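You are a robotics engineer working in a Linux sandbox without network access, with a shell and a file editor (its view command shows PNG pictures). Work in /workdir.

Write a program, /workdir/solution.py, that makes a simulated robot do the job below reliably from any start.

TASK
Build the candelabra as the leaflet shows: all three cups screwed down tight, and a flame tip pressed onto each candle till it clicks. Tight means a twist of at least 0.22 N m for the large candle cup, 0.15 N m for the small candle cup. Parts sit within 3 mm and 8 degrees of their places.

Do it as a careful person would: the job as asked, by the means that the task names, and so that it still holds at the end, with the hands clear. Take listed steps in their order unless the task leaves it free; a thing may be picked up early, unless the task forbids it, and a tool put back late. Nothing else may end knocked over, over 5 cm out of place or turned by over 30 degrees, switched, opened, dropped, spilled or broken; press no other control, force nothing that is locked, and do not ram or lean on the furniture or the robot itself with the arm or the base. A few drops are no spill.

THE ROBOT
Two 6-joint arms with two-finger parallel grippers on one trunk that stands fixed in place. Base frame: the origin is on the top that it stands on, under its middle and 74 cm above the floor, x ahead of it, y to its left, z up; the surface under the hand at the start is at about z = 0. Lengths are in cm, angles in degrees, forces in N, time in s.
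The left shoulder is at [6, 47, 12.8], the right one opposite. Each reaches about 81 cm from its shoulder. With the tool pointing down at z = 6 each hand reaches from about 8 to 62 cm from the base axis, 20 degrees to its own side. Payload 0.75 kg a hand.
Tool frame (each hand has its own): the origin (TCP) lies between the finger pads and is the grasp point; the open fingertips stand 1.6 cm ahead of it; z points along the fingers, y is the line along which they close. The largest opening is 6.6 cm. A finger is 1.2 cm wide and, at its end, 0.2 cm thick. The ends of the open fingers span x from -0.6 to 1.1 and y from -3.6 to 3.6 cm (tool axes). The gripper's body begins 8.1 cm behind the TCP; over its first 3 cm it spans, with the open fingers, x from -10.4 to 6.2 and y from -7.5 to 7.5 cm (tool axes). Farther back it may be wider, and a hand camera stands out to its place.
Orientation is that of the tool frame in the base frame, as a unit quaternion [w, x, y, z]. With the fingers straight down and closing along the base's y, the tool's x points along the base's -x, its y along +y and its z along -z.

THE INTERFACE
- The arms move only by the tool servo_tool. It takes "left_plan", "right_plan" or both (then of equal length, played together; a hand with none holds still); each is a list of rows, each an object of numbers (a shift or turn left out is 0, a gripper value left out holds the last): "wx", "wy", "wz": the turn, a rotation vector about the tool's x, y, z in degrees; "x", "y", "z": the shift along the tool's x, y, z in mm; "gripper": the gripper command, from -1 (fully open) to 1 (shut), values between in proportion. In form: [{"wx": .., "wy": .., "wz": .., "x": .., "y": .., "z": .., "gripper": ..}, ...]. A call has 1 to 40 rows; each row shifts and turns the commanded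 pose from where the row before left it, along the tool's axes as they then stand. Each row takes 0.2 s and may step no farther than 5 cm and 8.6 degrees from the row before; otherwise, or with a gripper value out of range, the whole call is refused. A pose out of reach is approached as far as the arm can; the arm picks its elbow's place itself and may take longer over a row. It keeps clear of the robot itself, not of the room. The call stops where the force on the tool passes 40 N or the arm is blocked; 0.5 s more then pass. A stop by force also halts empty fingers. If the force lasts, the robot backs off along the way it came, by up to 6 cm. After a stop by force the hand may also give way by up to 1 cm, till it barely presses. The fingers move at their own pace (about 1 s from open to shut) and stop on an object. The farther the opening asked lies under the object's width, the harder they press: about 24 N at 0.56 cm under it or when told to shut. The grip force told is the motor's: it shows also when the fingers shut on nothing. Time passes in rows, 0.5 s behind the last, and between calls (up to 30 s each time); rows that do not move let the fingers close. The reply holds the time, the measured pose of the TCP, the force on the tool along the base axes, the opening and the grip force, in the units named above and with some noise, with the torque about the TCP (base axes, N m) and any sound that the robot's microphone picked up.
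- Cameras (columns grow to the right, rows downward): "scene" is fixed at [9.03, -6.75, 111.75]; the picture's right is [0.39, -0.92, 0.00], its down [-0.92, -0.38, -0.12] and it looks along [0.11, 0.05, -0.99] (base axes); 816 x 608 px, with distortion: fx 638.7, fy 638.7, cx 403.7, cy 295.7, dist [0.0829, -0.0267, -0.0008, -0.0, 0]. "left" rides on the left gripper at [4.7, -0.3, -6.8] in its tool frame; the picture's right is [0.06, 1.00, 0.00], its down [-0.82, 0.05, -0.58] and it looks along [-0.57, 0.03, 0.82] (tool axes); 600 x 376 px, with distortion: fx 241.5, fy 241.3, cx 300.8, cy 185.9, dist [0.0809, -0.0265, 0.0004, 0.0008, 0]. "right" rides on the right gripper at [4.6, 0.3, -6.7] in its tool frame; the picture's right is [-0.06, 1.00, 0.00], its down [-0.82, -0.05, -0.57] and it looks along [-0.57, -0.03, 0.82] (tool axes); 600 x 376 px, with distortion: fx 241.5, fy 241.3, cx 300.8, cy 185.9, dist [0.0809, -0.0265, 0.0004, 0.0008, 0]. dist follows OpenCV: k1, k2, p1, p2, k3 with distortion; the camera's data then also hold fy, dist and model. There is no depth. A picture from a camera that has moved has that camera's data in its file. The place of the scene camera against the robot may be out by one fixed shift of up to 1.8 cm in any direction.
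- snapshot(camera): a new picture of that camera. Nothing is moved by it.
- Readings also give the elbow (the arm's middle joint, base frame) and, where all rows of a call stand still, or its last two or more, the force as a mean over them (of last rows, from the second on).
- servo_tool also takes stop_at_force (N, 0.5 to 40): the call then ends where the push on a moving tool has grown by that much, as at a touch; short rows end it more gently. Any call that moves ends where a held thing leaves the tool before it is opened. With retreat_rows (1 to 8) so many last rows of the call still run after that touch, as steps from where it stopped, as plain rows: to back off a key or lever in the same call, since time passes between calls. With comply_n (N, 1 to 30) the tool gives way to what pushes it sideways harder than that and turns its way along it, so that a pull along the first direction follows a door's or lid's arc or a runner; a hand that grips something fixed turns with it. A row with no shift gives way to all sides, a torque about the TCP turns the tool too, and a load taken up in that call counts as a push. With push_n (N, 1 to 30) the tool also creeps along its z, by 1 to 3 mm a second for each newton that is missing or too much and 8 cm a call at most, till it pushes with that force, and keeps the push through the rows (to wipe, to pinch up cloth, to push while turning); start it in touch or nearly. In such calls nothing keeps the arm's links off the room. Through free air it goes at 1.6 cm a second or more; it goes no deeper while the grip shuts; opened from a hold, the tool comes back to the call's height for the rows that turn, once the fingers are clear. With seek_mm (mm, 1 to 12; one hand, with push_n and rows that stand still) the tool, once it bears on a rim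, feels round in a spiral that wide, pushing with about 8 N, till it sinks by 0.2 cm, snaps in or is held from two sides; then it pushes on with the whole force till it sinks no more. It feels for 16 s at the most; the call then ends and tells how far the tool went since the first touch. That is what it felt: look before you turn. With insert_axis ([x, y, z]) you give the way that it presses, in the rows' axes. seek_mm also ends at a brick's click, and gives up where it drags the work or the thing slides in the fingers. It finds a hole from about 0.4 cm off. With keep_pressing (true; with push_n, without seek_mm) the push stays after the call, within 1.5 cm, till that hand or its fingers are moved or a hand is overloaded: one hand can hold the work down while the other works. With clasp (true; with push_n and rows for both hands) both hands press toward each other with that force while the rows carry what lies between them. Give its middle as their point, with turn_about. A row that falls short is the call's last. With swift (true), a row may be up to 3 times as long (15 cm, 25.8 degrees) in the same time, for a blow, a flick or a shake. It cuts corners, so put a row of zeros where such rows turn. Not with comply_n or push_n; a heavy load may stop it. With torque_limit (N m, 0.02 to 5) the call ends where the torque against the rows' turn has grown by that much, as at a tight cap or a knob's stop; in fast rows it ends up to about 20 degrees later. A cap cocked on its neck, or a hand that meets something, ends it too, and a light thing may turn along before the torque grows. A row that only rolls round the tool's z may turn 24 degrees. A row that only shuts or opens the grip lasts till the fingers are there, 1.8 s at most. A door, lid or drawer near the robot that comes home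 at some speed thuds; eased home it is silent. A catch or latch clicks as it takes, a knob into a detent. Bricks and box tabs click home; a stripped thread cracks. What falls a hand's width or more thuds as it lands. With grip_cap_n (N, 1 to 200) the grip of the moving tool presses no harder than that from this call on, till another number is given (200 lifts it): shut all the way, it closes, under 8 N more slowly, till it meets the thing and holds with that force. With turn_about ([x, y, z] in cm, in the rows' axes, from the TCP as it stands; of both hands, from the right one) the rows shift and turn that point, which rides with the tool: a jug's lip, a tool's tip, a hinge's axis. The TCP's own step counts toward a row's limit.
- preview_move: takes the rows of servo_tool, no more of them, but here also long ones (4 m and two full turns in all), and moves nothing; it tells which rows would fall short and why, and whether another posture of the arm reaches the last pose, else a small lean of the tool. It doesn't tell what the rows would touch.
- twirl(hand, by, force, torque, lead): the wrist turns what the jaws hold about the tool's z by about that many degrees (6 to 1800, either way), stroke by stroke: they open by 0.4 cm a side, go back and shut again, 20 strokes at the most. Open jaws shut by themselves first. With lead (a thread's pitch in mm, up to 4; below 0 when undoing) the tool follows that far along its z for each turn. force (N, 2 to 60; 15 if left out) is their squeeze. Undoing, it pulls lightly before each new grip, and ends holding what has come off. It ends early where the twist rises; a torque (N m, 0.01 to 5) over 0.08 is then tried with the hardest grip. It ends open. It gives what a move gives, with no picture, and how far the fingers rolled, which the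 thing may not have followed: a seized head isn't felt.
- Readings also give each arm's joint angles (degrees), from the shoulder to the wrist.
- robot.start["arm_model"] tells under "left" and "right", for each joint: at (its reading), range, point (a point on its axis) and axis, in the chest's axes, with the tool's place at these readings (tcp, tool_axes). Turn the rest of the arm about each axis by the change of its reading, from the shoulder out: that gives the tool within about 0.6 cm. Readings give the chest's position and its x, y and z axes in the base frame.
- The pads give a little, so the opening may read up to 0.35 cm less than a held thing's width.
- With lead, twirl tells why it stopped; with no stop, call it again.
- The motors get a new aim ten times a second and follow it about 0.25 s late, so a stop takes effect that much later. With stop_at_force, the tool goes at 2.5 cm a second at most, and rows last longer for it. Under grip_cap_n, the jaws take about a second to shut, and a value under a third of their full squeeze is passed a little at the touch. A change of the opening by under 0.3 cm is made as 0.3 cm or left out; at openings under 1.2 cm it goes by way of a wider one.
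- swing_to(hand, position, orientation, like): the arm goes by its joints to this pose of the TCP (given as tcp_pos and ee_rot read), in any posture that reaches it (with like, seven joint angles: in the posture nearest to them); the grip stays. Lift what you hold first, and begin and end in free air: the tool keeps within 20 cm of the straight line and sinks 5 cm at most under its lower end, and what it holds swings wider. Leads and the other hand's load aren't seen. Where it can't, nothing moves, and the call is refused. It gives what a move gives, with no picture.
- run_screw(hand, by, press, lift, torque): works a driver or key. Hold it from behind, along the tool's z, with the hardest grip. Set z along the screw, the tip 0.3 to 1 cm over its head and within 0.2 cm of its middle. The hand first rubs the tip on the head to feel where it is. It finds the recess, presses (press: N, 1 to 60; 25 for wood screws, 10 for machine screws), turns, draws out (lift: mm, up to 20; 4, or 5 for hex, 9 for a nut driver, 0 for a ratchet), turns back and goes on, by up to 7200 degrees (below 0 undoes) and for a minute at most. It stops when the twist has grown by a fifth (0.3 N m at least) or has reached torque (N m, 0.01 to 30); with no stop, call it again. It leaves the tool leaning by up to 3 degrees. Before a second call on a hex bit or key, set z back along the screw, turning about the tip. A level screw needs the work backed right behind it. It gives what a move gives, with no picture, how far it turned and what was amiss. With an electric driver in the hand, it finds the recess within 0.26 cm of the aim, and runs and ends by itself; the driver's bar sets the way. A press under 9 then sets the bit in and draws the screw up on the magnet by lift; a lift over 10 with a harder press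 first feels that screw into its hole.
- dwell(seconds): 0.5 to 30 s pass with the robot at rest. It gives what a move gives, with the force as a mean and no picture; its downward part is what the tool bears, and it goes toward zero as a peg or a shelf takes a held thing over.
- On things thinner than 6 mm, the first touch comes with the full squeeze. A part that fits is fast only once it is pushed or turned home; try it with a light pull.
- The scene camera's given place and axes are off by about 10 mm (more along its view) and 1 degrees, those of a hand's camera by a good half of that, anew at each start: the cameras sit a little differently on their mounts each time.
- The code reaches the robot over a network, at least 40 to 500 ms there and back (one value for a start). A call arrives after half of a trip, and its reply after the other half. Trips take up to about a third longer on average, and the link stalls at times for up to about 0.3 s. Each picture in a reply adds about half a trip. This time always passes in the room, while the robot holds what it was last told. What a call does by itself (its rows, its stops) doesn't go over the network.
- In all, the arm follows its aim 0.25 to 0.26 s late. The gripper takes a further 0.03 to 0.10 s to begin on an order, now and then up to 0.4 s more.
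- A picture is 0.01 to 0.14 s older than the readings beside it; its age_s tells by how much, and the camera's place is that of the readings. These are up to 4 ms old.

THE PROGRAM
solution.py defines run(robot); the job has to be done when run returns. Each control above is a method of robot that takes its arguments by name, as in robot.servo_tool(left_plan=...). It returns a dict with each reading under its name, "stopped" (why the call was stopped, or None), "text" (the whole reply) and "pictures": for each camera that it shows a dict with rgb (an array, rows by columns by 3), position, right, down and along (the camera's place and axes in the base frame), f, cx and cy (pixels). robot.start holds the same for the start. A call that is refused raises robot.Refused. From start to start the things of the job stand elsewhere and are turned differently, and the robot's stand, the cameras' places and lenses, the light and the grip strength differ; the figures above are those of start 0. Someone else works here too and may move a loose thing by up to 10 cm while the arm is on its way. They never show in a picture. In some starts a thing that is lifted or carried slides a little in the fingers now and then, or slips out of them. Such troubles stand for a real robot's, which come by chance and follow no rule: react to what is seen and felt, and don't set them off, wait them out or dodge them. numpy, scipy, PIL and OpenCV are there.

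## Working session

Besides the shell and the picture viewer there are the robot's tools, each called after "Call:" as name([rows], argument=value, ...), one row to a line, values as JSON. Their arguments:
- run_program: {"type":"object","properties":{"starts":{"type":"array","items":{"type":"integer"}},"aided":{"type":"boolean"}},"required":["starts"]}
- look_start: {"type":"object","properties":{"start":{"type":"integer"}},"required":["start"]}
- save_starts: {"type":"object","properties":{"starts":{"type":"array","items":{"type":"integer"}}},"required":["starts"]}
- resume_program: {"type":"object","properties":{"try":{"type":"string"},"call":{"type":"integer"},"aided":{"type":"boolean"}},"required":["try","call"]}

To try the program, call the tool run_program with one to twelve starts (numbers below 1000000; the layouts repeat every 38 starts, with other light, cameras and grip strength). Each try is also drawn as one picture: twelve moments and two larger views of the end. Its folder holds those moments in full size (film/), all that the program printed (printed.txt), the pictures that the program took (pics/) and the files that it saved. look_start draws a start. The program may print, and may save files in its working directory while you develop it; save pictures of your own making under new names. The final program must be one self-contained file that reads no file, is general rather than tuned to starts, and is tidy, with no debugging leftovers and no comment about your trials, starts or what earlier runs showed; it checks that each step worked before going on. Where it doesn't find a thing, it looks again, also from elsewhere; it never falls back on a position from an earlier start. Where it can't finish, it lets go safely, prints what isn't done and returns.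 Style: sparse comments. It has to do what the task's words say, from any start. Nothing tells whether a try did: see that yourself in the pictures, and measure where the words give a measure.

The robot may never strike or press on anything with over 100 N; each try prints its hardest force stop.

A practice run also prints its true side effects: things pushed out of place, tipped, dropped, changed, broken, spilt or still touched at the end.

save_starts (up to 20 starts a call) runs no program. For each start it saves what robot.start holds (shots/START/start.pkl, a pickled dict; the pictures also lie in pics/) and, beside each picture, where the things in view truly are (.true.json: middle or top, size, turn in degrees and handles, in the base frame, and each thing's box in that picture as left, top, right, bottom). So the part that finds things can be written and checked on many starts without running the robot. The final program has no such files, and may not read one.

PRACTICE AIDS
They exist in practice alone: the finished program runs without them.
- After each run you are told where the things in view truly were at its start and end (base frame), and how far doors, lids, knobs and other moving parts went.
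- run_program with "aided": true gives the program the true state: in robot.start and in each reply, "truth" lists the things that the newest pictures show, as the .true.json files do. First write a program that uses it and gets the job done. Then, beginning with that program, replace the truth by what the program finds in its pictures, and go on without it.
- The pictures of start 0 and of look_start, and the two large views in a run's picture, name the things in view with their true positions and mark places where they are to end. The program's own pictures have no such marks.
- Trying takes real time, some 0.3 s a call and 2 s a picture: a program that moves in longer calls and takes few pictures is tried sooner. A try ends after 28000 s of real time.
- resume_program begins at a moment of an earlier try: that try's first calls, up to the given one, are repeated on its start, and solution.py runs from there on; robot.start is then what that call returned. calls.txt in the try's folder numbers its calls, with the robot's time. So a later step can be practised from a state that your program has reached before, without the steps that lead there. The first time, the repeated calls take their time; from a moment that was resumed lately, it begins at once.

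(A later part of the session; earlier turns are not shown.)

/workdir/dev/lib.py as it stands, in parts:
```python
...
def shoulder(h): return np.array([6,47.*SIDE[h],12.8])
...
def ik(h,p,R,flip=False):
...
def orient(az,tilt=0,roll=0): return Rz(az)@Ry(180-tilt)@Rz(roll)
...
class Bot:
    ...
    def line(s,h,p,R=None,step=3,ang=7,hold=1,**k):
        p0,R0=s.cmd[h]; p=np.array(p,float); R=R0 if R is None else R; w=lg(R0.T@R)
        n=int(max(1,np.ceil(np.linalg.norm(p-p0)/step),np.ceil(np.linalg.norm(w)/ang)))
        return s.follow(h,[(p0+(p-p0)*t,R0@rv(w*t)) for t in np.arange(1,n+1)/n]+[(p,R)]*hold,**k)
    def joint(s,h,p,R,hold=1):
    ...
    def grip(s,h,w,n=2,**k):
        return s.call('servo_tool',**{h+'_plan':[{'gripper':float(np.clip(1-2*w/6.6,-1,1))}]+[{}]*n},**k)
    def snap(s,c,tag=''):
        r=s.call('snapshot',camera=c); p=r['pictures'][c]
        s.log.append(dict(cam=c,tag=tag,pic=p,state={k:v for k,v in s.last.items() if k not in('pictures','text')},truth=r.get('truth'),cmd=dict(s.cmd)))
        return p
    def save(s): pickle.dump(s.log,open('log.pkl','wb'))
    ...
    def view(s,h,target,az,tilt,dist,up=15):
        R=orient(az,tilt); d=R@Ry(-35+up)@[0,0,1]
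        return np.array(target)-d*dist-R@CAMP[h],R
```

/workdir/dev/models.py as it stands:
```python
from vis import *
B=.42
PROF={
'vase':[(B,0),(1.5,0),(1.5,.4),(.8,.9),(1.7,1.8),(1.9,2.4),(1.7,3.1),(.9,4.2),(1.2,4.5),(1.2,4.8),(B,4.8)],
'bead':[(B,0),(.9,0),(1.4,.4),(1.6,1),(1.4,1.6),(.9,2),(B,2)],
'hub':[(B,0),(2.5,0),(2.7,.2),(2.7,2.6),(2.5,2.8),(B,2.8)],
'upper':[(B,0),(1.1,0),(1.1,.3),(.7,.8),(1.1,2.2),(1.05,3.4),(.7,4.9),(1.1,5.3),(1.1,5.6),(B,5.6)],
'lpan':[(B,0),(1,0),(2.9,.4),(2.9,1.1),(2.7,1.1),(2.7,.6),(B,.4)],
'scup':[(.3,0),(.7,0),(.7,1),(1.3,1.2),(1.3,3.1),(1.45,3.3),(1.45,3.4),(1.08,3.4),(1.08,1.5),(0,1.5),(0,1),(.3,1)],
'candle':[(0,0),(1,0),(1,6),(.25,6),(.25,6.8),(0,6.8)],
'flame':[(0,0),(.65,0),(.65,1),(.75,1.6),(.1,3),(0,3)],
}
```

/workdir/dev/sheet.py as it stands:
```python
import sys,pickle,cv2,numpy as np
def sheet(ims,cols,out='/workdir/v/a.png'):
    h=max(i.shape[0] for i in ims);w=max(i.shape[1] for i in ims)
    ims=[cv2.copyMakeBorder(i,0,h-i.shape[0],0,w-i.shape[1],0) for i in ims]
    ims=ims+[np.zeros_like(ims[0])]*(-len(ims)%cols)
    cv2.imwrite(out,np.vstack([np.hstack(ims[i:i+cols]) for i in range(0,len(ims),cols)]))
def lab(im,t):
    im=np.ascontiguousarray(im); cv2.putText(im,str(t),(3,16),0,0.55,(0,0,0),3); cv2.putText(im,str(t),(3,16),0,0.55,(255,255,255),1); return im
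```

Call:
run_program(starts=[1,39,77,115], aided=true)

```text
start 1: the program ran to its end; ended at 220 s after 127 calls; force stops 0; side effects: cd candle1 is still touched; picture: runs/006_start1/film.png
truly, at the start (base frame, cm): candelabra foot middle [20.3, 17.1, 9.9], turned -38.0 degrees; vase column middle [34.8, 6.8, 2.4], turned 163.0 degrees; column bead middle [37.4, -5.3, 1.0], turned 92.0 degrees; arm hub middle [26.3, 30.7, 1.4], turned -95.0 degrees; upper column middle [28.1, -6.1, 2.8], turned 28.0 degrees; large drip pan middle [33.5, -27.4, 2.6], turned -99.0 degrees; candle arm middle [47.7, 21.1, 0.7], turned -92.0 degrees; small drip pan middle [32.2, -35.8, 2.6], turned -99.0 degrees; candle arm middle [31.4, 38.8, 0.7], turned -126.0 degrees; small drip pan middle [34.9, -19.0, 2.6], turned -99.0 degrees; battery candle middle [20.8, -45.3, 3.4], turned -49.0 degrees; battery candle middle [18.9, -4.0, 3.4], turned 133.0 degrees; battery candle middle [43.8, -9.8, 3.4], turned -94.0 degrees; large candle cup middle [18.6, 34.3, 1.7], turned -178.0 degrees; small candle cup middle [16.4, -36.4, 1.7], turned -132.0 degrees; small candle cup middle [40.1, -48.6, 1.7], turned 87.0 degrees
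truly, at the end (base frame, cm): candelabra foot middle [20.3, 17.1, 9.9], turned -38.0 degrees; vase column middle [34.8, 6.8, 2.4], turned 163.0 degrees; column bead middle [37.4, -5.3, 1.0], turned 92.0 degrees; arm hub middle [26.3, 30.7, 1.4], turned -95.0 degrees; upper column middle [28.1, -6.1, 2.8], turned 28.0 degrees; large drip pan middle [33.5, -27.4, 2.6], turned -99.0 degrees; candle arm middle [47.7, 21.1, 0.7], turned -92.0 degrees; small drip pan middle [32.2, -35.8, 2.6], turned -99.0 degrees; candle arm middle [31.4, 38.8, 0.7], turned -126.0 degrees; small drip pan middle [34.9, -19.0, 2.6], turned -99.0 degrees; battery candle middle [34.4, -35.0, 19.2], turned -43.0 degrees; battery candle middle [18.9, -4.0, 3.4], turned 133.0 degrees; battery candle middle [43.8, -9.8, 3.4], turned -94.0 degrees; large candle cup middle [18.6, 34.3, 1.7], turned -178.0 degrees; small candle cup middle [16.4, -36.4, 1.7], turned -132.0 degrees; small candle cup middle [40.1, -48.6, 1.7], turned 87.0 degrees
t0 03:59:27
[ 0.12282021 -0.05846375  0.25924687] 0.7514367751007005
t1 04:01:26 119.368408203125

start 39: the program crashed; ended at 3 s after 3 calls; force stops 0; side effects: none; picture: runs/006_start39/film.png
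truly, at the start (base frame, cm): candelabra foot middle [20.3, 17.1, 9.9], turned -38.0 degrees; vase column middle [34.8, 6.8, 2.4], turned 163.0 degrees; column bead middle [37.4, -5.3, 1.0], turned 92.0 degrees; arm hub middle [26.3, 30.7, 1.4], turned -95.0 degrees; upper column middle [28.1, -6.1, 2.8], turned 28.0 degrees; large drip pan middle [33.6, -27.4, 2.6], turned -99.0 degrees; candle arm middle [47.7, 21.1, 0.7], turned -92.0 degrees; small drip pan middle [32.2, -35.8, 2.6], turned -99.0 degrees; candle arm middle [31.4, 38.8, 0.7], turned -126.0 degrees; small drip pan middle [34.9, -19.0, 2.6], turned -99.0 degrees; battery candle middle [20.8, -45.3, 3.4], turned -49.0 degrees; battery candle middle [18.9, -4.0, 3.4], turned 133.0 degrees; battery candle middle [43.8, -9.8, 3.4], turned -94.0 degrees; large candle cup middle [18.6, 34.3, 1.7], turned -178.0 degrees; small candle cup middle [16.4, -36.4, 1.7], turned -132.0 degrees; small candle cup middle [40.1, -48.6, 1.7], turned 87.0 degrees
truly, at the end (base frame, cm): candelabra foot middle [20.3, 17.1, 9.9], turned -38.0 degrees; vase column middle [34.8, 6.8, 2.4], turned 163.0 degrees; column bead middle [37.4, -5.3, 1.0], turned 92.0 degrees; arm hub middle [26.3, 30.7, 1.4], turned -95.0 degrees; upper column middle [28.1, -6.1, 2.8], turned 28.0 degrees; large drip pan middle [33.6, -27.4, 2.6], turned -99.0 degrees; candle arm middle [47.7, 21.1, 0.7], turned -92.0 degrees; small drip pan middle [32.2, -35.8, 2.6], turned -99.0 degrees; candle arm middle [31.4, 38.8, 0.7], turned -126.0 degrees; small drip pan middle [34.9, -19.0, 2.6], turned -99.0 degrees; battery candle middle [20.8, -45.3, 3.4], turned -49.0 degrees; battery candle middle [18.9, -4.0, 3.4], turned 133.0 degrees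; battery candle middle [43.8, -9.8, 3.4], turned -94.0 degrees; large candle cup middle [18.6, 34.3, 1.7], turned -178.0 degrees; small candle cup middle [40.1, -48.6, 1.7], turned 87.0 degrees; flame tip middle [33.7, 31.9, 3.7], turned -92.0 degrees
t0 03:59:29
Traceback (most recent call last):
  File "solution.py", line 8, in run
    b.line(h,b.cmd[h][0]+[0,0,1.5]); b.joint(h,[28,40*SIDE[h],24],orient(-15*SIDE[h]))
                                     ~~~~~~~^^^^^^^^^^^^^^^^^^^^^^^^^^^^^^^^^^^^^^^^^^
  File "/workdir/dev/lib.py", line 69, in joint
    P=[fk(h,q0+(q1-q0)*t) for t in np.arange(0,n+1)/n]
                ~~^~~
TypeError: unsupported operand type(s) for -: 'float' and 'NoneType'

start 77: the program ran to its end; ended at 227 s after 127 calls; force stops 0; side effects: cd candle1 is still touched; picture: runs/006_start77/film.png
truly, at the start (base frame, cm): candelabra foot middle [20.3, 17.1, 9.9], turned -38.0 degrees; vase column middle [34.8, 6.8, 2.4], turned 163.0 degrees; column bead middle [37.4, -5.3, 1.0], turned 92.0 degrees; arm hub middle [26.3, 30.7, 1.4], turned -95.0 degrees; upper column middle [28.1, -6.1, 2.8], turned 28.0 degrees; large drip pan middle [33.5, -27.4, 2.6], turned -99.0 degrees; candle arm middle [47.7, 21.1, 0.7], turned -92.0 degrees; small drip pan middle [32.2, -35.8, 2.6], turned -99.0 degrees; candle arm middle [31.4, 38.8, 0.7], turned -126.0 degrees; small drip pan middle [34.9, -19.0, 2.6], turned -99.0 degrees; battery candle middle [20.8, -45.3, 3.4], turned -49.0 degrees; battery candle middle [18.9, -4.0, 3.4], turned 133.0 degrees; battery candle middle [43.8, -9.8, 3.4], turned -94.0 degrees; large candle cup middle [18.6, 34.3, 1.7], turned -178.0 degrees; small candle cup middle [16.4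, -36.4, 1.7], turned -132.0 degrees; small candle cup middle [40.1, -48.6, 1.7], turned 87.0 degrees
truly, at the end (base frame, cm): candelabra foot middle [20.3, 17.1, 9.9], turned -38.0 degrees; vase column middle [34.8, 6.8, 2.4], turned 163.0 degrees; column bead middle [37.4, -5.3, 1.0], turned 92.0 degrees; arm hub middle [26.3, 30.7, 1.4], turned -95.0 degrees; upper column middle [28.1, -6.1, 2.8], turned 28.0 degrees; large drip pan middle [33.5, -27.4, 2.6], turned -99.0 degrees; candle arm middle [47.7, 21.1, 0.7], turned -92.0 degrees; small drip pan middle [32.2, -35.8, 2.6], turned -99.0 degrees; candle arm middle [31.4, 38.8, 0.7], turned -126.0 degrees; small drip pan middle [34.9, -19.0, 2.6], turned -99.0 degrees; battery candle middle [34.0, -35.2, 19.7], turned -42.0 degrees; battery candle middle [18.9, -4.0, 3.4], turned 133.0 degrees; battery candle middle [43.8, -9.8, 3.4], turned -94.0 degrees; large candle cup middle [18.6, 34.3, 1.7], turned -178.0 degrees; small candle cup middle [16.4, -36.4, 1.7], turned -132.0 degrees; small candle cup middle [40.1, -48.6, 1.7], turned 87.0 degrees
t0 03:59:25
[ 0.4129596 -0.8498652 -0.8540385] 0.7592448377758082
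t1 04:01:30 124.99814105033875

start 115: the program ran to its end; ended at 200 s after 127 calls; force stops 0; side effects: cd candle1 is still touched; picture: runs/006_start115/film.png
truly, at the start (base frame, cm): candelabra foot middle [20.3, 17.1, 9.9], turned -38.0 degrees; vase column middle [34.8, 6.8, 2.4], turned 163.0 degrees; column bead middle [37.4, -5.3, 1.0], turned 92.0 degrees; arm hub middle [26.3, 30.7, 1.4], turned -95.0 degrees; upper column middle [28.1, -6.1, 2.8], turned 28.0 degrees; large drip pan middle [33.5, -27.4, 2.6], turned -99.0 degrees; candle arm middle [47.7, 21.1, 0.7], turned -92.0 degrees; small drip pan middle [32.2, -35.8, 2.6], turned -99.0 degrees; candle arm middle [31.4, 38.8, 0.7], turned -126.0 degrees; small drip pan middle [34.9, -19.0, 2.6], turned -99.0 degrees; battery candle middle [20.8, -45.3, 3.4], turned -49.0 degrees; battery candle middle [18.9, -4.0, 3.4], turned 133.0 degrees; battery candle middle [43.8, -9.8, 3.4], turned -94.0 degrees; large candle cup middle [18.6, 34.3, 1.7], turned -178.0 degrees; small candle cup middle [16.4, -36.4, 1.7], turned -132.0 degrees; small candle cup middle [40.1, -48.6, 1.7], turned 87.0 degrees
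truly, at the end (base frame, cm): candelabra foot middle [20.3, 17.1, 9.9], turned -38.0 degrees; vase column middle [34.8, 6.8, 2.4], turned 163.0 degrees; column bead middle [37.4, -5.3, 1.0], turned 92.0 degrees; arm hub middle [26.3, 30.7, 1.4], turned -95.0 degrees; upper column middle [28.1, -6.1, 2.8], turned 28.0 degrees; large drip pan middle [33.5, -27.4, 2.6], turned -99.0 degrees; candle arm middle [47.7, 21.1, 0.7], turned -92.0 degrees; small drip pan middle [32.2, -35.8, 2.6], turned -99.0 degrees; candle arm middle [31.4, 38.8, 0.7], turned -126.0 degrees; small drip pan middle [34.9, -19.0, 2.6], turned -99.0 degrees; battery candle middle [34.4, -35.0, 19.4], turned -35.0 degrees; battery candle middle [18.9, -4.0, 3.4], turned 133.0 degrees; battery candle middle [43.8, -9.8, 3.4], turned -94.0 degrees; large candle cup middle [18.6, 34.3, 1.7], turned -178.0 degrees; small candle cup middle [16.4, -36.4, 1.7], turned -132.0 degrees; small candle cup middle [40.1, -48.6, 1.7], turned 87.0 degrees
t0 03:59:30
[ 0.31803237 -0.43517463  0.35320653] 0.7542363992306917
t1 04:01:18 107.92507243156433
```

```bash
cd /workdir/dev; cat > t2.py <<'EOF'
from models import *; from sheet import *
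from scipy.optimize import least_squares
np.set_printoptions(precision=2,suppress=True,linewidth=200)
ims=[]
for s in (1,77,115):
    D=pickle.load(open(f'/workdir/runs/006_start{s}/D.pkl','rb'))
    R_=[d for d in D if d['tag'] in('r','a')]
    print(s,'fresh',len(set(tuple(d['t']['centre']) for d in R_)),D[0]['w'])
    def res(x,mode):
        out=[]
        for d in R_:
            q=ik('right',*d['pose']); 
            p,R=fk('right',q)
            dq=x[:6].copy()
            if mode>0:
                w=p-20*R[:,2]-shoulder('right'); r=np.hypot(w[0],w[1])
                lev5=np.cross(R[:,2],[0,0,-1])@(R@Rz(-q[5]))[:,1]
                fa=Rz(q[0])@Ry(q[1]+q[2])@[0,0,1]; lev4=np.cross(R[:,2],[0,0,-1])@fa
                dq[1]+=x[12]*(r-40)/40; dq[2]+=x[13]*(np.sin(np.radians(q[1]+q[2]))-1); dq[4]+=x[14]*lev5; dq[3]+=x[15]*lev4
            p,R=fk('right',q+dq)
            c=p+R@x[6:9]; Rc=R@rv(x[9:12])@np.diag([1,-1,-1])
            tilt=np.degrees(np.arccos(Rc[2,2]))
            out+=list((c-d['t']['centre'])/.05)+[(tilt-d['t']['tilt'])/.5]
        return np.r_[out,x[:6]/3,x[9:]/5]
    for mode in (0,1):
        o=least_squares(res,np.r_[np.zeros(6),0,0,.6,1,1,0,0,0,0,0],args=(mode,)); r=o.fun[:4*len(R_)].reshape(-1,4)*[.05,.05,.05,.5]
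        print(o.x[:6],o.x[6:12],o.x[12:],r.std(0))
    print('cmd-read q', np.array([ik('right',*d['pose'])-ik('right',*d['cmd']) for d in R_]).std(0),np.array([ik('right',*d['pose'])-ik('right',*d['cmd']) for d in R_]).mean(0))
    if s==1:
        S=[d for d in D if d['tag'][0]=='s']
        for d in S: print(d['tag'],d['cmd'][0]-S[0]['cmd'][0],d['pose'][0]-S[0]['cmd'][0],np.array(d['t']['centre'])-S[0]['t']['centre'],ik('right',*d['pose'])-ik('right',*d['cmd']),d['F'])
    L=pickle.load(open(f'/workdir/runs/006_start{s}/log.pkl','rb'))
    if s!=115: ims+=[lab(l['pic']['rgb'][:,:,::-1],f"{l['cam']} {l['state'][l['cam']+'_gripper_width']}") for i,l in enumerate(L) if i in(0,2,3,4,7,10)]
sheet(ims,3)
EOF
python3 t2.py
```

```text
1 fresh 31 1.86
[-0.68  0.07  0.02  1.65  0.07 -0.  ] [ 0.38 -0.02  0.72  0.47  0.91 -0.  ] [0. 0. 0. 0.] [0.06 0.05 0.09 0.38]
[-0.68  0.04  0.04  1.65  0.02 -0.  ] [ 0.38 -0.01  0.73  0.47  0.96  0.  ] [ 0.02 -0.69  0.07 -0.07] [0.06 0.05 0.09 0.39]
cmd-read q [0.34 0.47 0.51 0.37 0.35 0.49] [ 0.24 -0.02  0.17 -0.39  0.13  0.36]
s0 [0. 0. 0.] [ 0.17 -0.02 -0.13] [0. 0. 0.] [ 0.12  0.44 -0.22 -0.42 -0.01  0.35] [8.1, 2.0, 1.1]
s0 [0.05 0.   0.  ] [ 0.16 -0.02 -0.13] [0. 0. 0.] [ 0.16  0.34 -0.11 -0.42 -0.02  0.4 ] [8.2, 1.4, 1.2]
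s0 [0.1 0.  0. ] [ 0.12 -0.03 -0.12] [0. 0. 0.] [ 0.19  0.25 -0.03 -0.4   0.11  0.42] [3.7, -0.1, -0.2]
s0 [0.15 0.   0.  ] [ 0.12 -0.03 -0.12] [0. 0. 0.] [ 0.22  0.16  0.06 -0.4   0.1   0.46] [2.4, 0.8, -1.2]
s0 [0.2 0.  0. ] [ 0.12 -0.02 -0.11] [0. 0. 0.] [ 0.27  0.08  0.13 -0.4   0.12  0.4 ] [0.7, 0.2, -1.0]
s0 [0.25 0.   0.  ] [ 0.12 -0.02 -0.1 ] [0. 0. 0.] [ 0.31 -0.01  0.2  -0.4   0.13  0.43] [0.3, -0.7, -0.9]
s0 [0.3 0.  0. ] [ 0.12 -0.02 -0.1 ] [0.  0.  0.1] [ 0.36 -0.17  0.37 -0.42  0.01  0.48] [-1.5, -0.2, -2.9]
s0 [0.25 0.   0.  ] [ 0.13 -0.02 -0.09] [0.  0.  0.1] [ 0.32 -0.06  0.24 -0.42  0.03  0.44] [0.4, 1.3, -0.7]
s0 [0.2 0.  0. ] [ 0.13 -0.02 -0.08] [0.  0.  0.1] [ 0.28  0.02  0.13 -0.42  0.06  0.41] [3.0, 1.2, 0.2]
s0 [0.15 0.   0.  ] [ 0.13 -0.02 -0.08] [0.  0.  0.1] [ 0.25  0.11  0.04 -0.42  0.06  0.37] [3.5, 1.0, 0.4]
s0 [0.1 0.  0. ] [ 0.12 -0.02 -0.08] [0.  0.  0.1] [ 0.22  0.17 -0.03 -0.42  0.07  0.35] [3.5, 0.9, 0.1]
s0 [0.05 0.   0.  ] [ 0.12 -0.03 -0.08] [0.  0.  0.1] [ 0.17  0.25 -0.11 -0.42  0.07  0.29] [5.5, 2.9, 1.7]
s0 [0. 0. 0.] [ 0.11 -0.01 -0.09] [0.  0.  0.1] [ 0.17  0.34 -0.18 -0.42  0.06  0.3 ] [5.3, 2.3, 0.8]
s0 [-0.05  0.    0.  ] [ 0.1  -0.01 -0.09] [-0.1  0.   0.1] [ 0.15  0.41 -0.26 -0.42  0.06  0.27] [8.3, 2.1, 3.0]
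s0 [-0.1  0.   0. ] [ 0.08 -0.01 -0.09] [-0.1  0.   0.1] [ 0.13  0.46 -0.31 -0.42  0.06  0.25] [8.6, 1.7, 1.9]
s0 [-0.15  0.    0.  ] [ 0.06 -0.01 -0.09] [-0.1  0.   0.1] [ 0.1   0.51 -0.36 -0.42  0.07  0.23] [8.0, 2.7, 1.9]
s0 [-0.2  0.   0. ] [-0.02 -0.06 -0.06] [-0.2 -0.1  0.1] [ 0.04  0.42 -0.32 -0.42  0.12  0.17] [8.0, 2.0, 2.2]
s0 [0. 0. 0.] [-0.03 -0.06 -0.07] [-0.2 -0.1  0.1] [ 0.19  0.06  0.07 -0.42  0.08  0.31] [1.6, -0.1, -0.1]
s0 [0.2 0.  0. ] [-0.03 -0.05 -0.06] [-0.2 -0.1  0.1] [ 0.34 -0.28  0.41 -0.42  0.08  0.47] [-2.8, -0.2, -3.3]
s0 [0. 0. 0.] [-0.02 -0.05 -0.05] [-0.2 -0.1  0.1] [ 0.21  0.01  0.09 -0.45  0.    0.34] [4.7, 1.8, 2.0]
s0 [-0.2  0.   0. ] [-0.03 -0.05 -0.06] [-0.2 -0.1  0.1] [ 0.08  0.34 -0.24 -0.45  0.    0.21] [6.9, 2.3, 2.7]
s0 [0. 0. 0.] [-0.04 -0.05 -0.06] [-0.2 -0.1  0.1] [ 0.23 -0.03  0.14 -0.45 -0.02  0.36] [3.9, -0.2, 1.0]
s1 [0.   0.05 0.  ] [-0.04 -0.05 -0.07] [-0.2 -0.1  0.1] [ 0.14 -0.06  0.2  -0.45 -0.04  0.27] [2.9, 0.9, 0.9]
s1 [0.  0.1 0. ] [-0.04 -0.05 -0.07] [-0.2 -0.1  0.1] [ 0.06 -0.1   0.24 -0.45 -0.04  0.19] [2.2, -0.5, 1.0]
s1 [0.   0.15 0.  ] [-0.06  0.02 -0.05] [-0.2  0.   0.1] [ 0.11 -0.12  0.22 -0.45 -0.    0.35] [0.0, -1.7, -2.1]
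s1 [0.  0.2 0. ] [-0.06  0.03 -0.04] [-0.2  0.   0.1] [ 0.04 -0.15  0.24 -0.45  0.02  0.28] [0.3, -2.3, -2.6]
s1 [0.   0.25 0.  ] [-0.11  0.1  -0.05] [-0.3  0.1  0.1] [ 0.11 -0.22  0.33 -0.45 -0.01  0.35] [0.6, -1.5, 0.1]
s1 [0.  0.3 0. ] [-0.12  0.13 -0.04] [-0.3  0.1  0.1] [ 0.08 -0.25  0.35 -0.45  0.01  0.32] [-2.1, -2.1, -1.1]
s1 [0.   0.25 0.  ] [-0.11  0.14 -0.04] [-0.3  0.1  0.1] [ 0.18 -0.19  0.28 -0.45  0.02  0.42] [-1.4, -2.4, -1.5]
s1 [0.  0.2 0. ] [-0.11  0.15 -0.03] [-0.3  0.1  0.1] [ 0.28 -0.15  0.22 -0.45  0.04  0.52] [-1.2, -1.2, -1.7]
s1 [0.   0.15 0.  ] [-0.11  0.15 -0.03] [-0.3  0.1  0.1] [ 0.36 -0.12  0.18 -0.45  0.04  0.6 ] [-0.5, -0.2, -0.4]
s1 [0.  0.1 0. ] [-0.11  0.15 -0.03] [-0.3  0.1  0.1] [ 0.45 -0.08  0.14 -0.45  0.04  0.69] [-0.9, 1.3, 0.2]
s1 [0.   0.05 0.  ] [-0.1   0.15 -0.03] [-0.3  0.1  0.1] [ 0.47 -0.12  0.18 -0.36 -0.1   0.7 ] [0.7, 0.2, -0.6]
s1 [0. 0. 0.] [-0.11  0.14 -0.03] [-0.3  0.1  0.1] [ 0.54 -0.1   0.17 -0.36 -0.1   0.77] [3.6, 2.5, 1.1]
s1 [ 0.   -0.05  0.  ] [-0.09  0.1  -0.03] [-0.2  0.1  0.1] [ 0.6   0.03  0.03 -0.45  0.05  0.62] [1.6, 2.6, -0.1]
s1 [ 0.  -0.1  0. ] [-0.09  0.09 -0.03] [-0.2  0.1  0.1] [ 0.67  0.05  0.   -0.45  0.05  0.68] [0.6, 1.6, 1.1]
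s1 [ 0.   -0.15  0.  ] [-0.08  0.05 -0.03] [-0.2  0.   0.1] [ 0.68  0.08 -0.02 -0.45  0.05  0.69] [2.0, 2.6, 0.0]
s1 [ 0.  -0.2  0. ] [-0.08  0.05 -0.02] [-0.2  0.   0.1] [ 0.76  0.11 -0.08 -0.45  0.07  0.78] [1.1, 2.6, -0.5]
s1 [0. 0. 0.] [-0.08  0.05 -0.02] [-0.2  0.   0.1] [ 0.43 -0.03  0.07 -0.45  0.06  0.44] [3.3, 2.8, 0.3]
s1 [0.  0.2 0. ] [-0.08  0.05 -0.02] [-0.2  0.   0.1] [ 0.09 -0.18  0.22 -0.45  0.05  0.22] [1.1, -1.4, 0.0]
s1 [0. 0. 0.] [-0.08  0.05 -0.02] [-0.2  0.   0.1] [ 0.43 -0.03  0.07 -0.45  0.06  0.55] [3.0, 0.7, 0.5]
s1 [ 0.  -0.2  0. ] [-0.09  0.04 -0.02] [-0.2  0.   0.1] [ 0.75  0.09 -0.05 -0.45  0.07  0.77] [4.0, 3.6, 1.8]
s1 [0. 0. 0.] [-0.09  0.03 -0.03] [-0.2  0.   0.1] [ 0.4  -0.06  0.12 -0.45  0.04  0.41] [3.3, 1.4, 1.7]
s2 [0.   0.   0.05] [-0.1   0.03 -0.03] [-0.2  0.   0.1] [ 0.41 -0.07  0.23 -0.45 -0.06  0.42] [3.3, 1.6, 1.0]
s2 [0.  0.  0.1] [-0.11  0.02 -0.03] [-0.3  0.   0.1] [ 0.4  -0.08  0.34 -0.45 -0.15  0.41] [1.9, 0.8, -1.0]
s2 [0.   0.   0.15] [-0.14 -0.01 -0.04] [-0.3  0.   0.1] [ 0.41  0.02  0.35 -0.51 -0.02  0.43] [-1.0, -0.7, -3.5]
s2 [0.  0.  0.2] [-0.13  0.   -0.02] [-0.3  0.   0.1] [ 0.42  0.05  0.37 -0.51 -0.07  0.44] [-0.9, -1.5, -3.7]
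s2 [0.   0.   0.25] [-0.19 -0.03  0.  ] [-0.4 -0.1  0.2] [ 0.39  0.    0.48 -0.48 -0.02  0.41] [-1.9, -0.7, -4.3]
s2 [0.  0.  0.3] [-0.19 -0.03  0.03] [-0.4 -0.1  0.2] [ 0.39  0.01  0.52 -0.48 -0.06  0.41] [-2.7, -1.8, -4.8]
s2 [0.   0.   0.25] [-0.18 -0.03  0.05] [-0.4 -0.1  0.2] [ 0.38  0.01  0.38 -0.48  0.08  0.4 ] [-2.6, -0.9, -3.5]
s2 [0.  0.  0.2] [-0.16 -0.02  0.07] [-0.3  0.   0.2] [ 0.39  0.04  0.21 -0.48  0.21  0.4 ] [-2.3, -1.3, -3.5]
s2 [0.   0.   0.15] [-0.14 -0.01  0.08] [-0.3  0.   0.2] [ 0.41 -0.01  0.14 -0.51  0.21  0.42] [1.9, 0.2, -0.3]
s2 [0.  0.  0.1] [-0.09  0.01  0.11] [-0.3  0.   0.2] [ 0.37 -0.08  0.07 -0.45  0.12  0.38] [1.5, 0.4, 0.9]
s2 [0.   0.   0.05] [-0.09  0.01  0.12] [-0.3  0.   0.2] [ 0.37 -0.1  -0.03 -0.45  0.23  0.38] [1.1, -0.1, 0.2]
s2 [0. 0. 0.] [-0.09  0.01  0.12] [-0.3  0.   0.2] [ 0.37 -0.11 -0.12 -0.45  0.33  0.38] [2.5, 0.7, 0.0]
s2 [ 0.    0.   -0.05] [-0.04  0.03  0.11] [-0.2  0.   0.2] [ 0.31 -0.1  -0.2  -0.36  0.27  0.31] [1.8, 1.0, 1.0]
s2 [ 0.   0.  -0.1] [-0.04  0.03  0.11] [-0.2  0.   0.2] [ 0.31 -0.12 -0.28 -0.36  0.36  0.31] [1.3, 1.3, 2.3]
s2 [ 0.    0.   -0.15] [-0.05  0.03  0.1 ] [-0.2  0.   0.2] [ 0.32 -0.14 -0.33 -0.36  0.44  0.32] [2.1, 1.4, 1.6]
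s2 [ 0.   0.  -0.2] [-0.01  0.03  0.09] [-0.2  0.   0.2] [ 0.3  -0.15 -0.39 -0.39  0.4   0.31] [0.9, 0.9, 2.2]
s2 [ 0.  0. -0.] [-0.06  0.01  0.08] [-0.2  0.   0.2] [ 0.31 -0.21  0.07 -0.39 -0.01  0.31] [-0.5, -0.5, -1.5]
s2 [0.  0.  0.2] [-0.17 -0.03  0.09] [-0.3  0.   0.2] [ 0.39 -0.06  0.28 -0.51  0.13  0.41] [-0.9, -0.2, -3.6]
s2 [ 0.  0. -0.] [-0.13 -0.01  0.1 ] [-0.3  0.   0.2] [ 0.36 -0.19  0.   -0.45  0.28  0.37] [-0.7, -0.7, -0.3]
s2 [ 0.   0.  -0.2] [0.03 0.06 0.06] [-0.1  0.   0.2] [ 0.36 -0.2  -0.28 -0.44  0.12  0.37] [2.8, 1.1, 3.4]
s2 [ 0.  0. -0.] [0.   0.04 0.05] [-0.2  0.   0.2] [ 0.31 -0.08 -0.01 -0.39 -0.06  0.32] [0.8, 0.7, -0.3]
77 fresh 31 1.85
[-0.67  0.21 -0.11  1.65  0.25  0.  ] [ 0.7  -0.02 -0.18  0.31 -0.95  0.  ] [0. 0. 0. 0.] [0.1  0.1  0.26 1.25]
[-0.68 -0.14  0.07  1.67 -0.2   0.  ] [ 0.7  -0.01  0.06  0.31 -0.41  0.  ] [ 0.88 -3.06  0.7   0.77] [0.09 0.09 0.25 1.26]
cmd-read q [0.31 0.42 0.43 0.36 0.32 0.48] [ 0.26 -0.01  0.09 -0.43  0.2   0.35]
115 fresh 1 1.85
[ 58.88  32.82   0.1   -3.74 -15.     0.01] [-1.2   1.31 -3.11 -1.77  4.    0.06] [0. 0. 0. 0.] [6.29 6.23 4.64 9.31]
[ 59.09  38.    -5.43  -5.09 -23.09  -0.01] [-0.77  1.32 -8.63 -3.08 -1.    0.09] [-29.41  35.93  41.75 -58.61] [ 6.06  5.57  3.11 14.19]
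cmd-read q [0.44 0.51 0.52 0.38 0.36 0.6 ] [ 0.18  0.03  0.04 -0.33  0.34  0.31]
```

View /workdir/v/a.png

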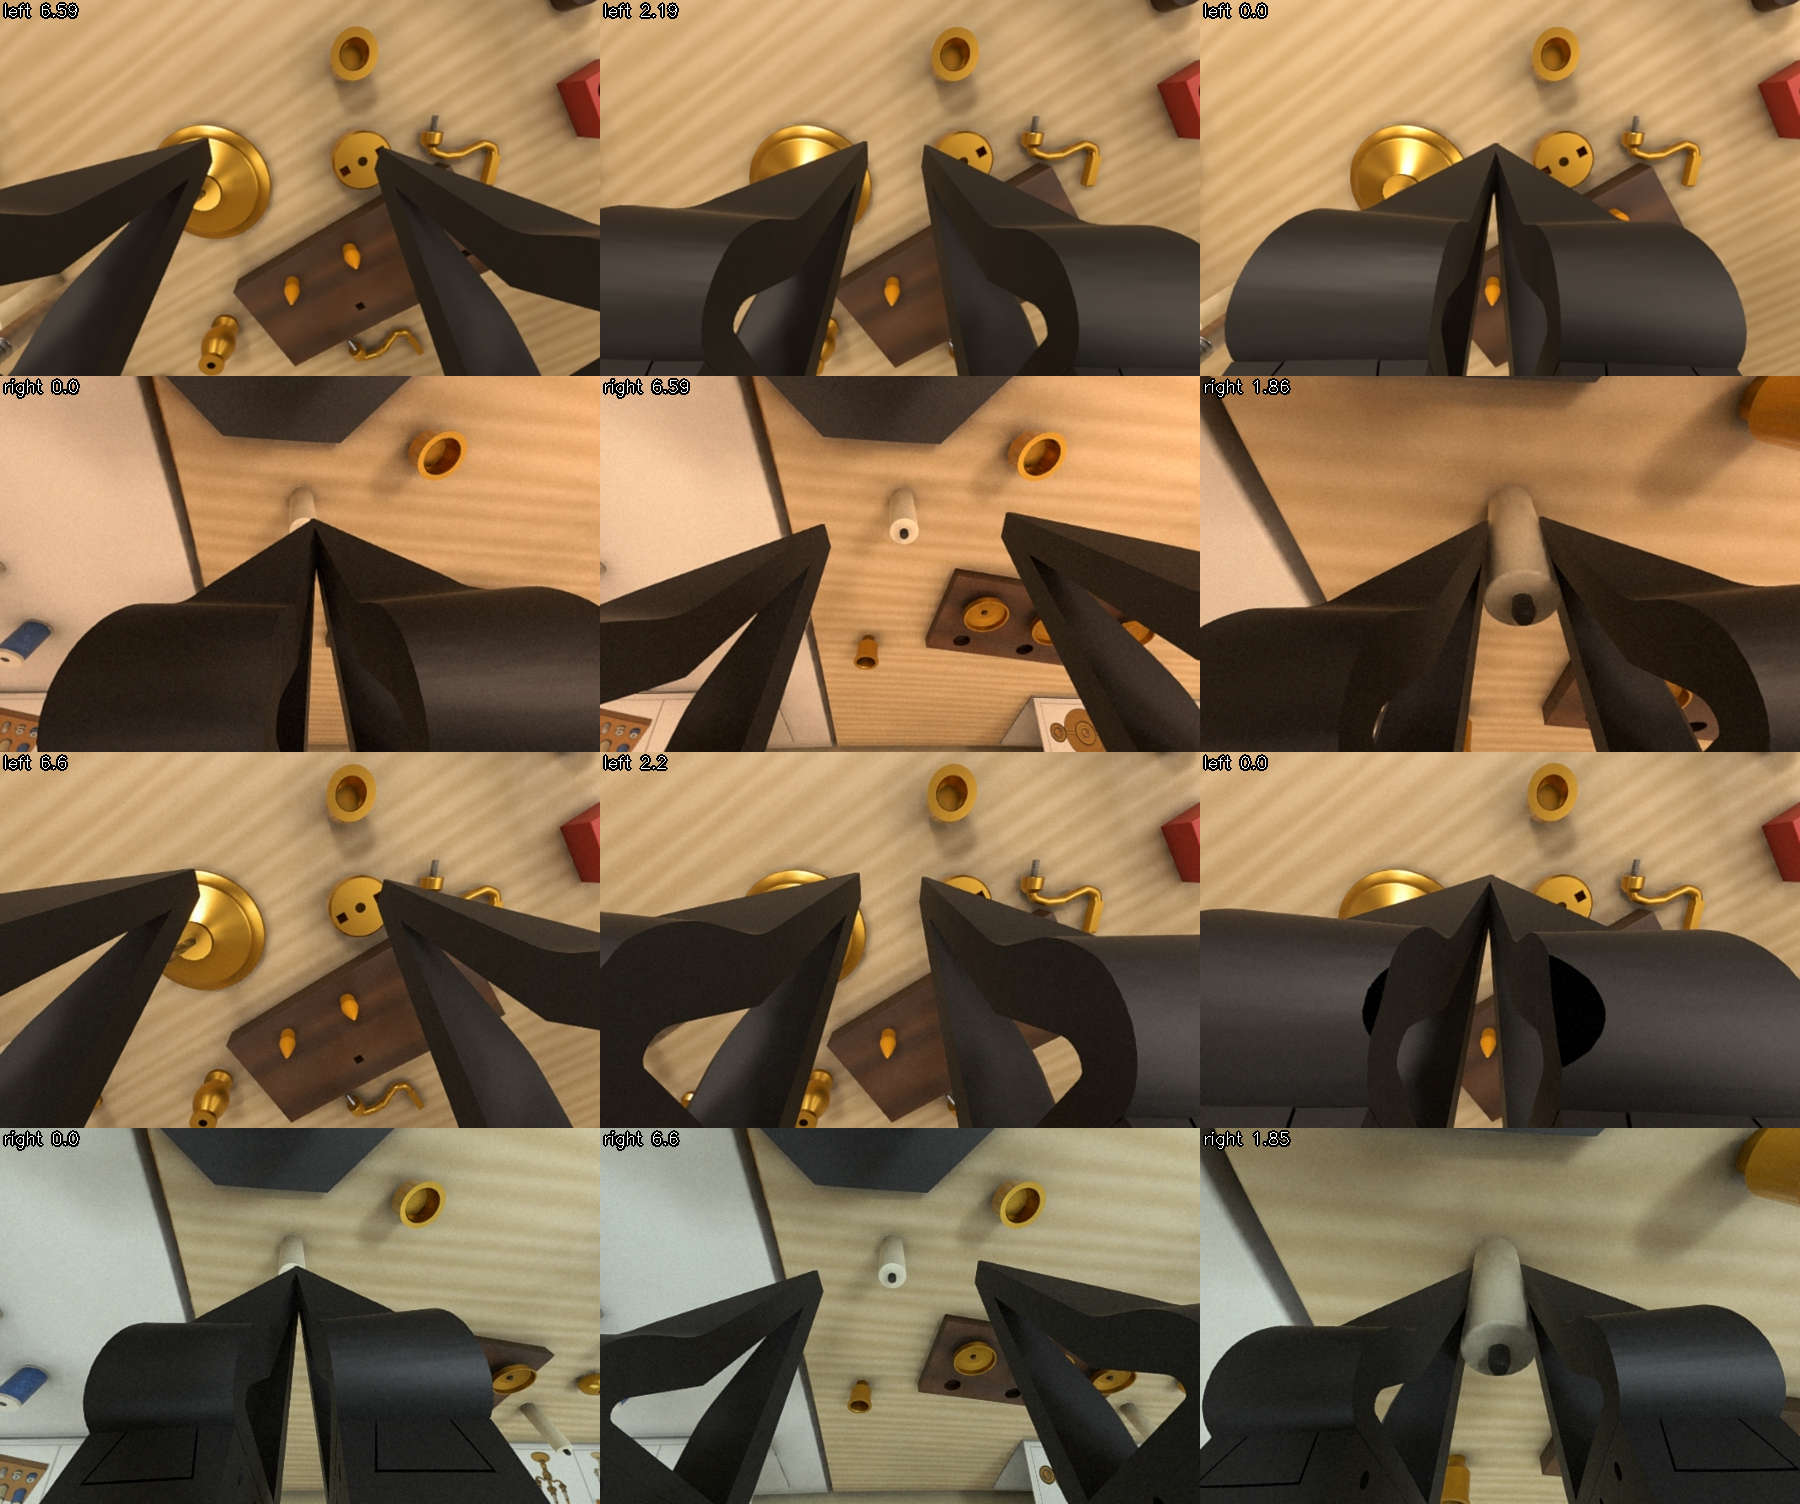

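```bash
cd /workdir
cat > solution.py <<'EOF'
import sys,time; sys.path.insert(0,'/workdir/dev')
from models import *
def run(robot):
    b=Bot(robot)
    b.joint('left',[28,32,24],orient(-30))
    c=np.array([28,-8,22.])
    b.joint('right',[30,-30,24],orient(30))
    b.joint('right',c,orient(0),hold=2)
    p,R=b.view('left',c+[0,0,6],-90,65,30,15); print(p,ik('left',p,R)); b.joint('left',p,R,hold=2)
    b.snap('left','side')
    b.line('right',c,orient(90),hold=2); b.snap('left','front')
    b.grip('right',0);  b.snap('left','front0')
    b.line('right',c,orient(180),hold=2); b.snap('left','side2')
    b.grip('right',6.6)
    b.line('right',c,orient(90),hold=2)
    b.joint('right',[30,-40,24],orient(15))
    b.line('left',b.cmd['left'][0]+[0,0,1])
    f=np.array([14.8,-7.6,0])
    for z,t,d in ((14,60,24),(18,65,11),(2,35,19)):
        p,R=b.view('left',f+[0,0,z],-80,t,d,15); print(p,ik('left',p,R)); b.joint('left',p,R,hold=2); b.snap('left','foot')
    b.snap('scene'); b.save()
EOF
```

```text
(no output)
```

Call:
run_program(starts=[2], aided=true)

```text
start 2: the program ran to its end; ended at 40 s after 22 calls; force stops 0; side effects: none; picture: runs/007_start2/film.png
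truly, at the start (base frame, cm): candelabra foot middle [14.8, -7.6, 9.9], turned -176.0 degrees; vase column middle [27.0, -11.8, 2.4], turned 134.0 degrees; column bead middle [38.4, -9.0, 1.0], turned 131.0 degrees; arm hub middle [10.4, 22.7, 1.4], turned -119.0 degrees; upper column middle [20.9, -44.5, 2.8], turned 85.0 degrees; large drip pan middle [35.1, -36.0, 2.6], turned -90.0 degrees; candle arm middle [43.6, 27.7, 0.7], turned -165.0 degrees; small drip pan middle [35.1, -44.5, 2.6], turned -90.0 degrees; candle arm middle [21.9, 17.2, 0.7], turned 175.0 degrees; small drip pan middle [35.1, -27.5, 2.6], turned -90.0 degrees; battery candle middle [38.6, -16.0, 3.4], turned 138.0 degrees; battery candle middle [25.0, -38.3, 3.4], turned -30.0 degrees; battery candle middle [43.9, -12.8, 3.4], turned 167.0 degrees; large candle cup middle [53.5, 16.0, 1.7], turned 145.0 degrees; small candle cup middle [28.0, -20.5, 1.7], turned 47.0 degrees; small candle cup middle [52.3, -49.9, 1.7], turned 146.0 degrees
truly, at the end (base frame, cm): candelabra foot middle [14.8, -7.6, 9.9], turned -176.0 degrees; vase column middle [27.0, -11.8, 2.4], turned 134.0 degrees; column bead middle [38.4, -9.0, 1.0], turned 131.0 degrees; upper column middle [20.9, -44.5, 2.8], turned 85.0 degrees; large drip pan middle [35.1, -36.0, 2.6], turned -90.0 degrees; candle arm middle [43.6, 27.7, 0.7], turned -165.0 degrees; small drip pan middle [35.1, -44.5, 2.6], turned -90.0 degrees; candle arm middle [21.9, 17.2, 0.7], turned 175.0 degrees; small drip pan middle [35.1, -27.5, 2.6], turned -90.0 degrees; battery candle middle [38.6, -16.0, 3.4], turned 138.0 degrees; battery candle middle [25.0, -38.3, 3.4], turned -30.0 degrees; battery candle middle [43.9, -12.8, 3.4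], turned 167.0 degrees; large candle cup middle [53.5, 16.0, 1.7], turned 145.0 degrees; small candle cup middle [28.0, -20.5, 1.7], turned 47.0 degrees; small candle cup middle [52.3, -49.9, 1.7], turned 146.0 degrees; flame tip middle [35.1, 21.8, 3.7], turned -92.0 degrees
[28.3        13.73664216 32.0005147 ] [ 34.16859409 -16.78036254 112.13940241  63.53914749  56.88947766
 -79.5676327 ]
[12.42188321  7.61460167 18.83787566] [ 81.30616778 -18.39322031 136.91056991 -37.22775307   1.86992664
  37.86622141]
[14.60767451 -4.7816368  20.34455559] [  80.85842148    3.15338284  113.86351966 -158.87798041    2.15939409
  159.25446542]
[13.73863283  0.14694347 10.02352764] [ 80.81909705   8.12377939 112.41692702  -1.13442191  24.46627805
   1.70355992]
```

```bash
cd /workdir/dev; python3 -c "
from sheet import *
L=pickle.load(open('../runs/007_start2/log.pkl','rb'))
ims=[lab(l['pic']['rgb'][::-1,::-1,::-1],f'{i} '+l['tag']) for i,l in enumerate(L[:7])]
sheet(ims,3)
"
```

```text
(no output)
```

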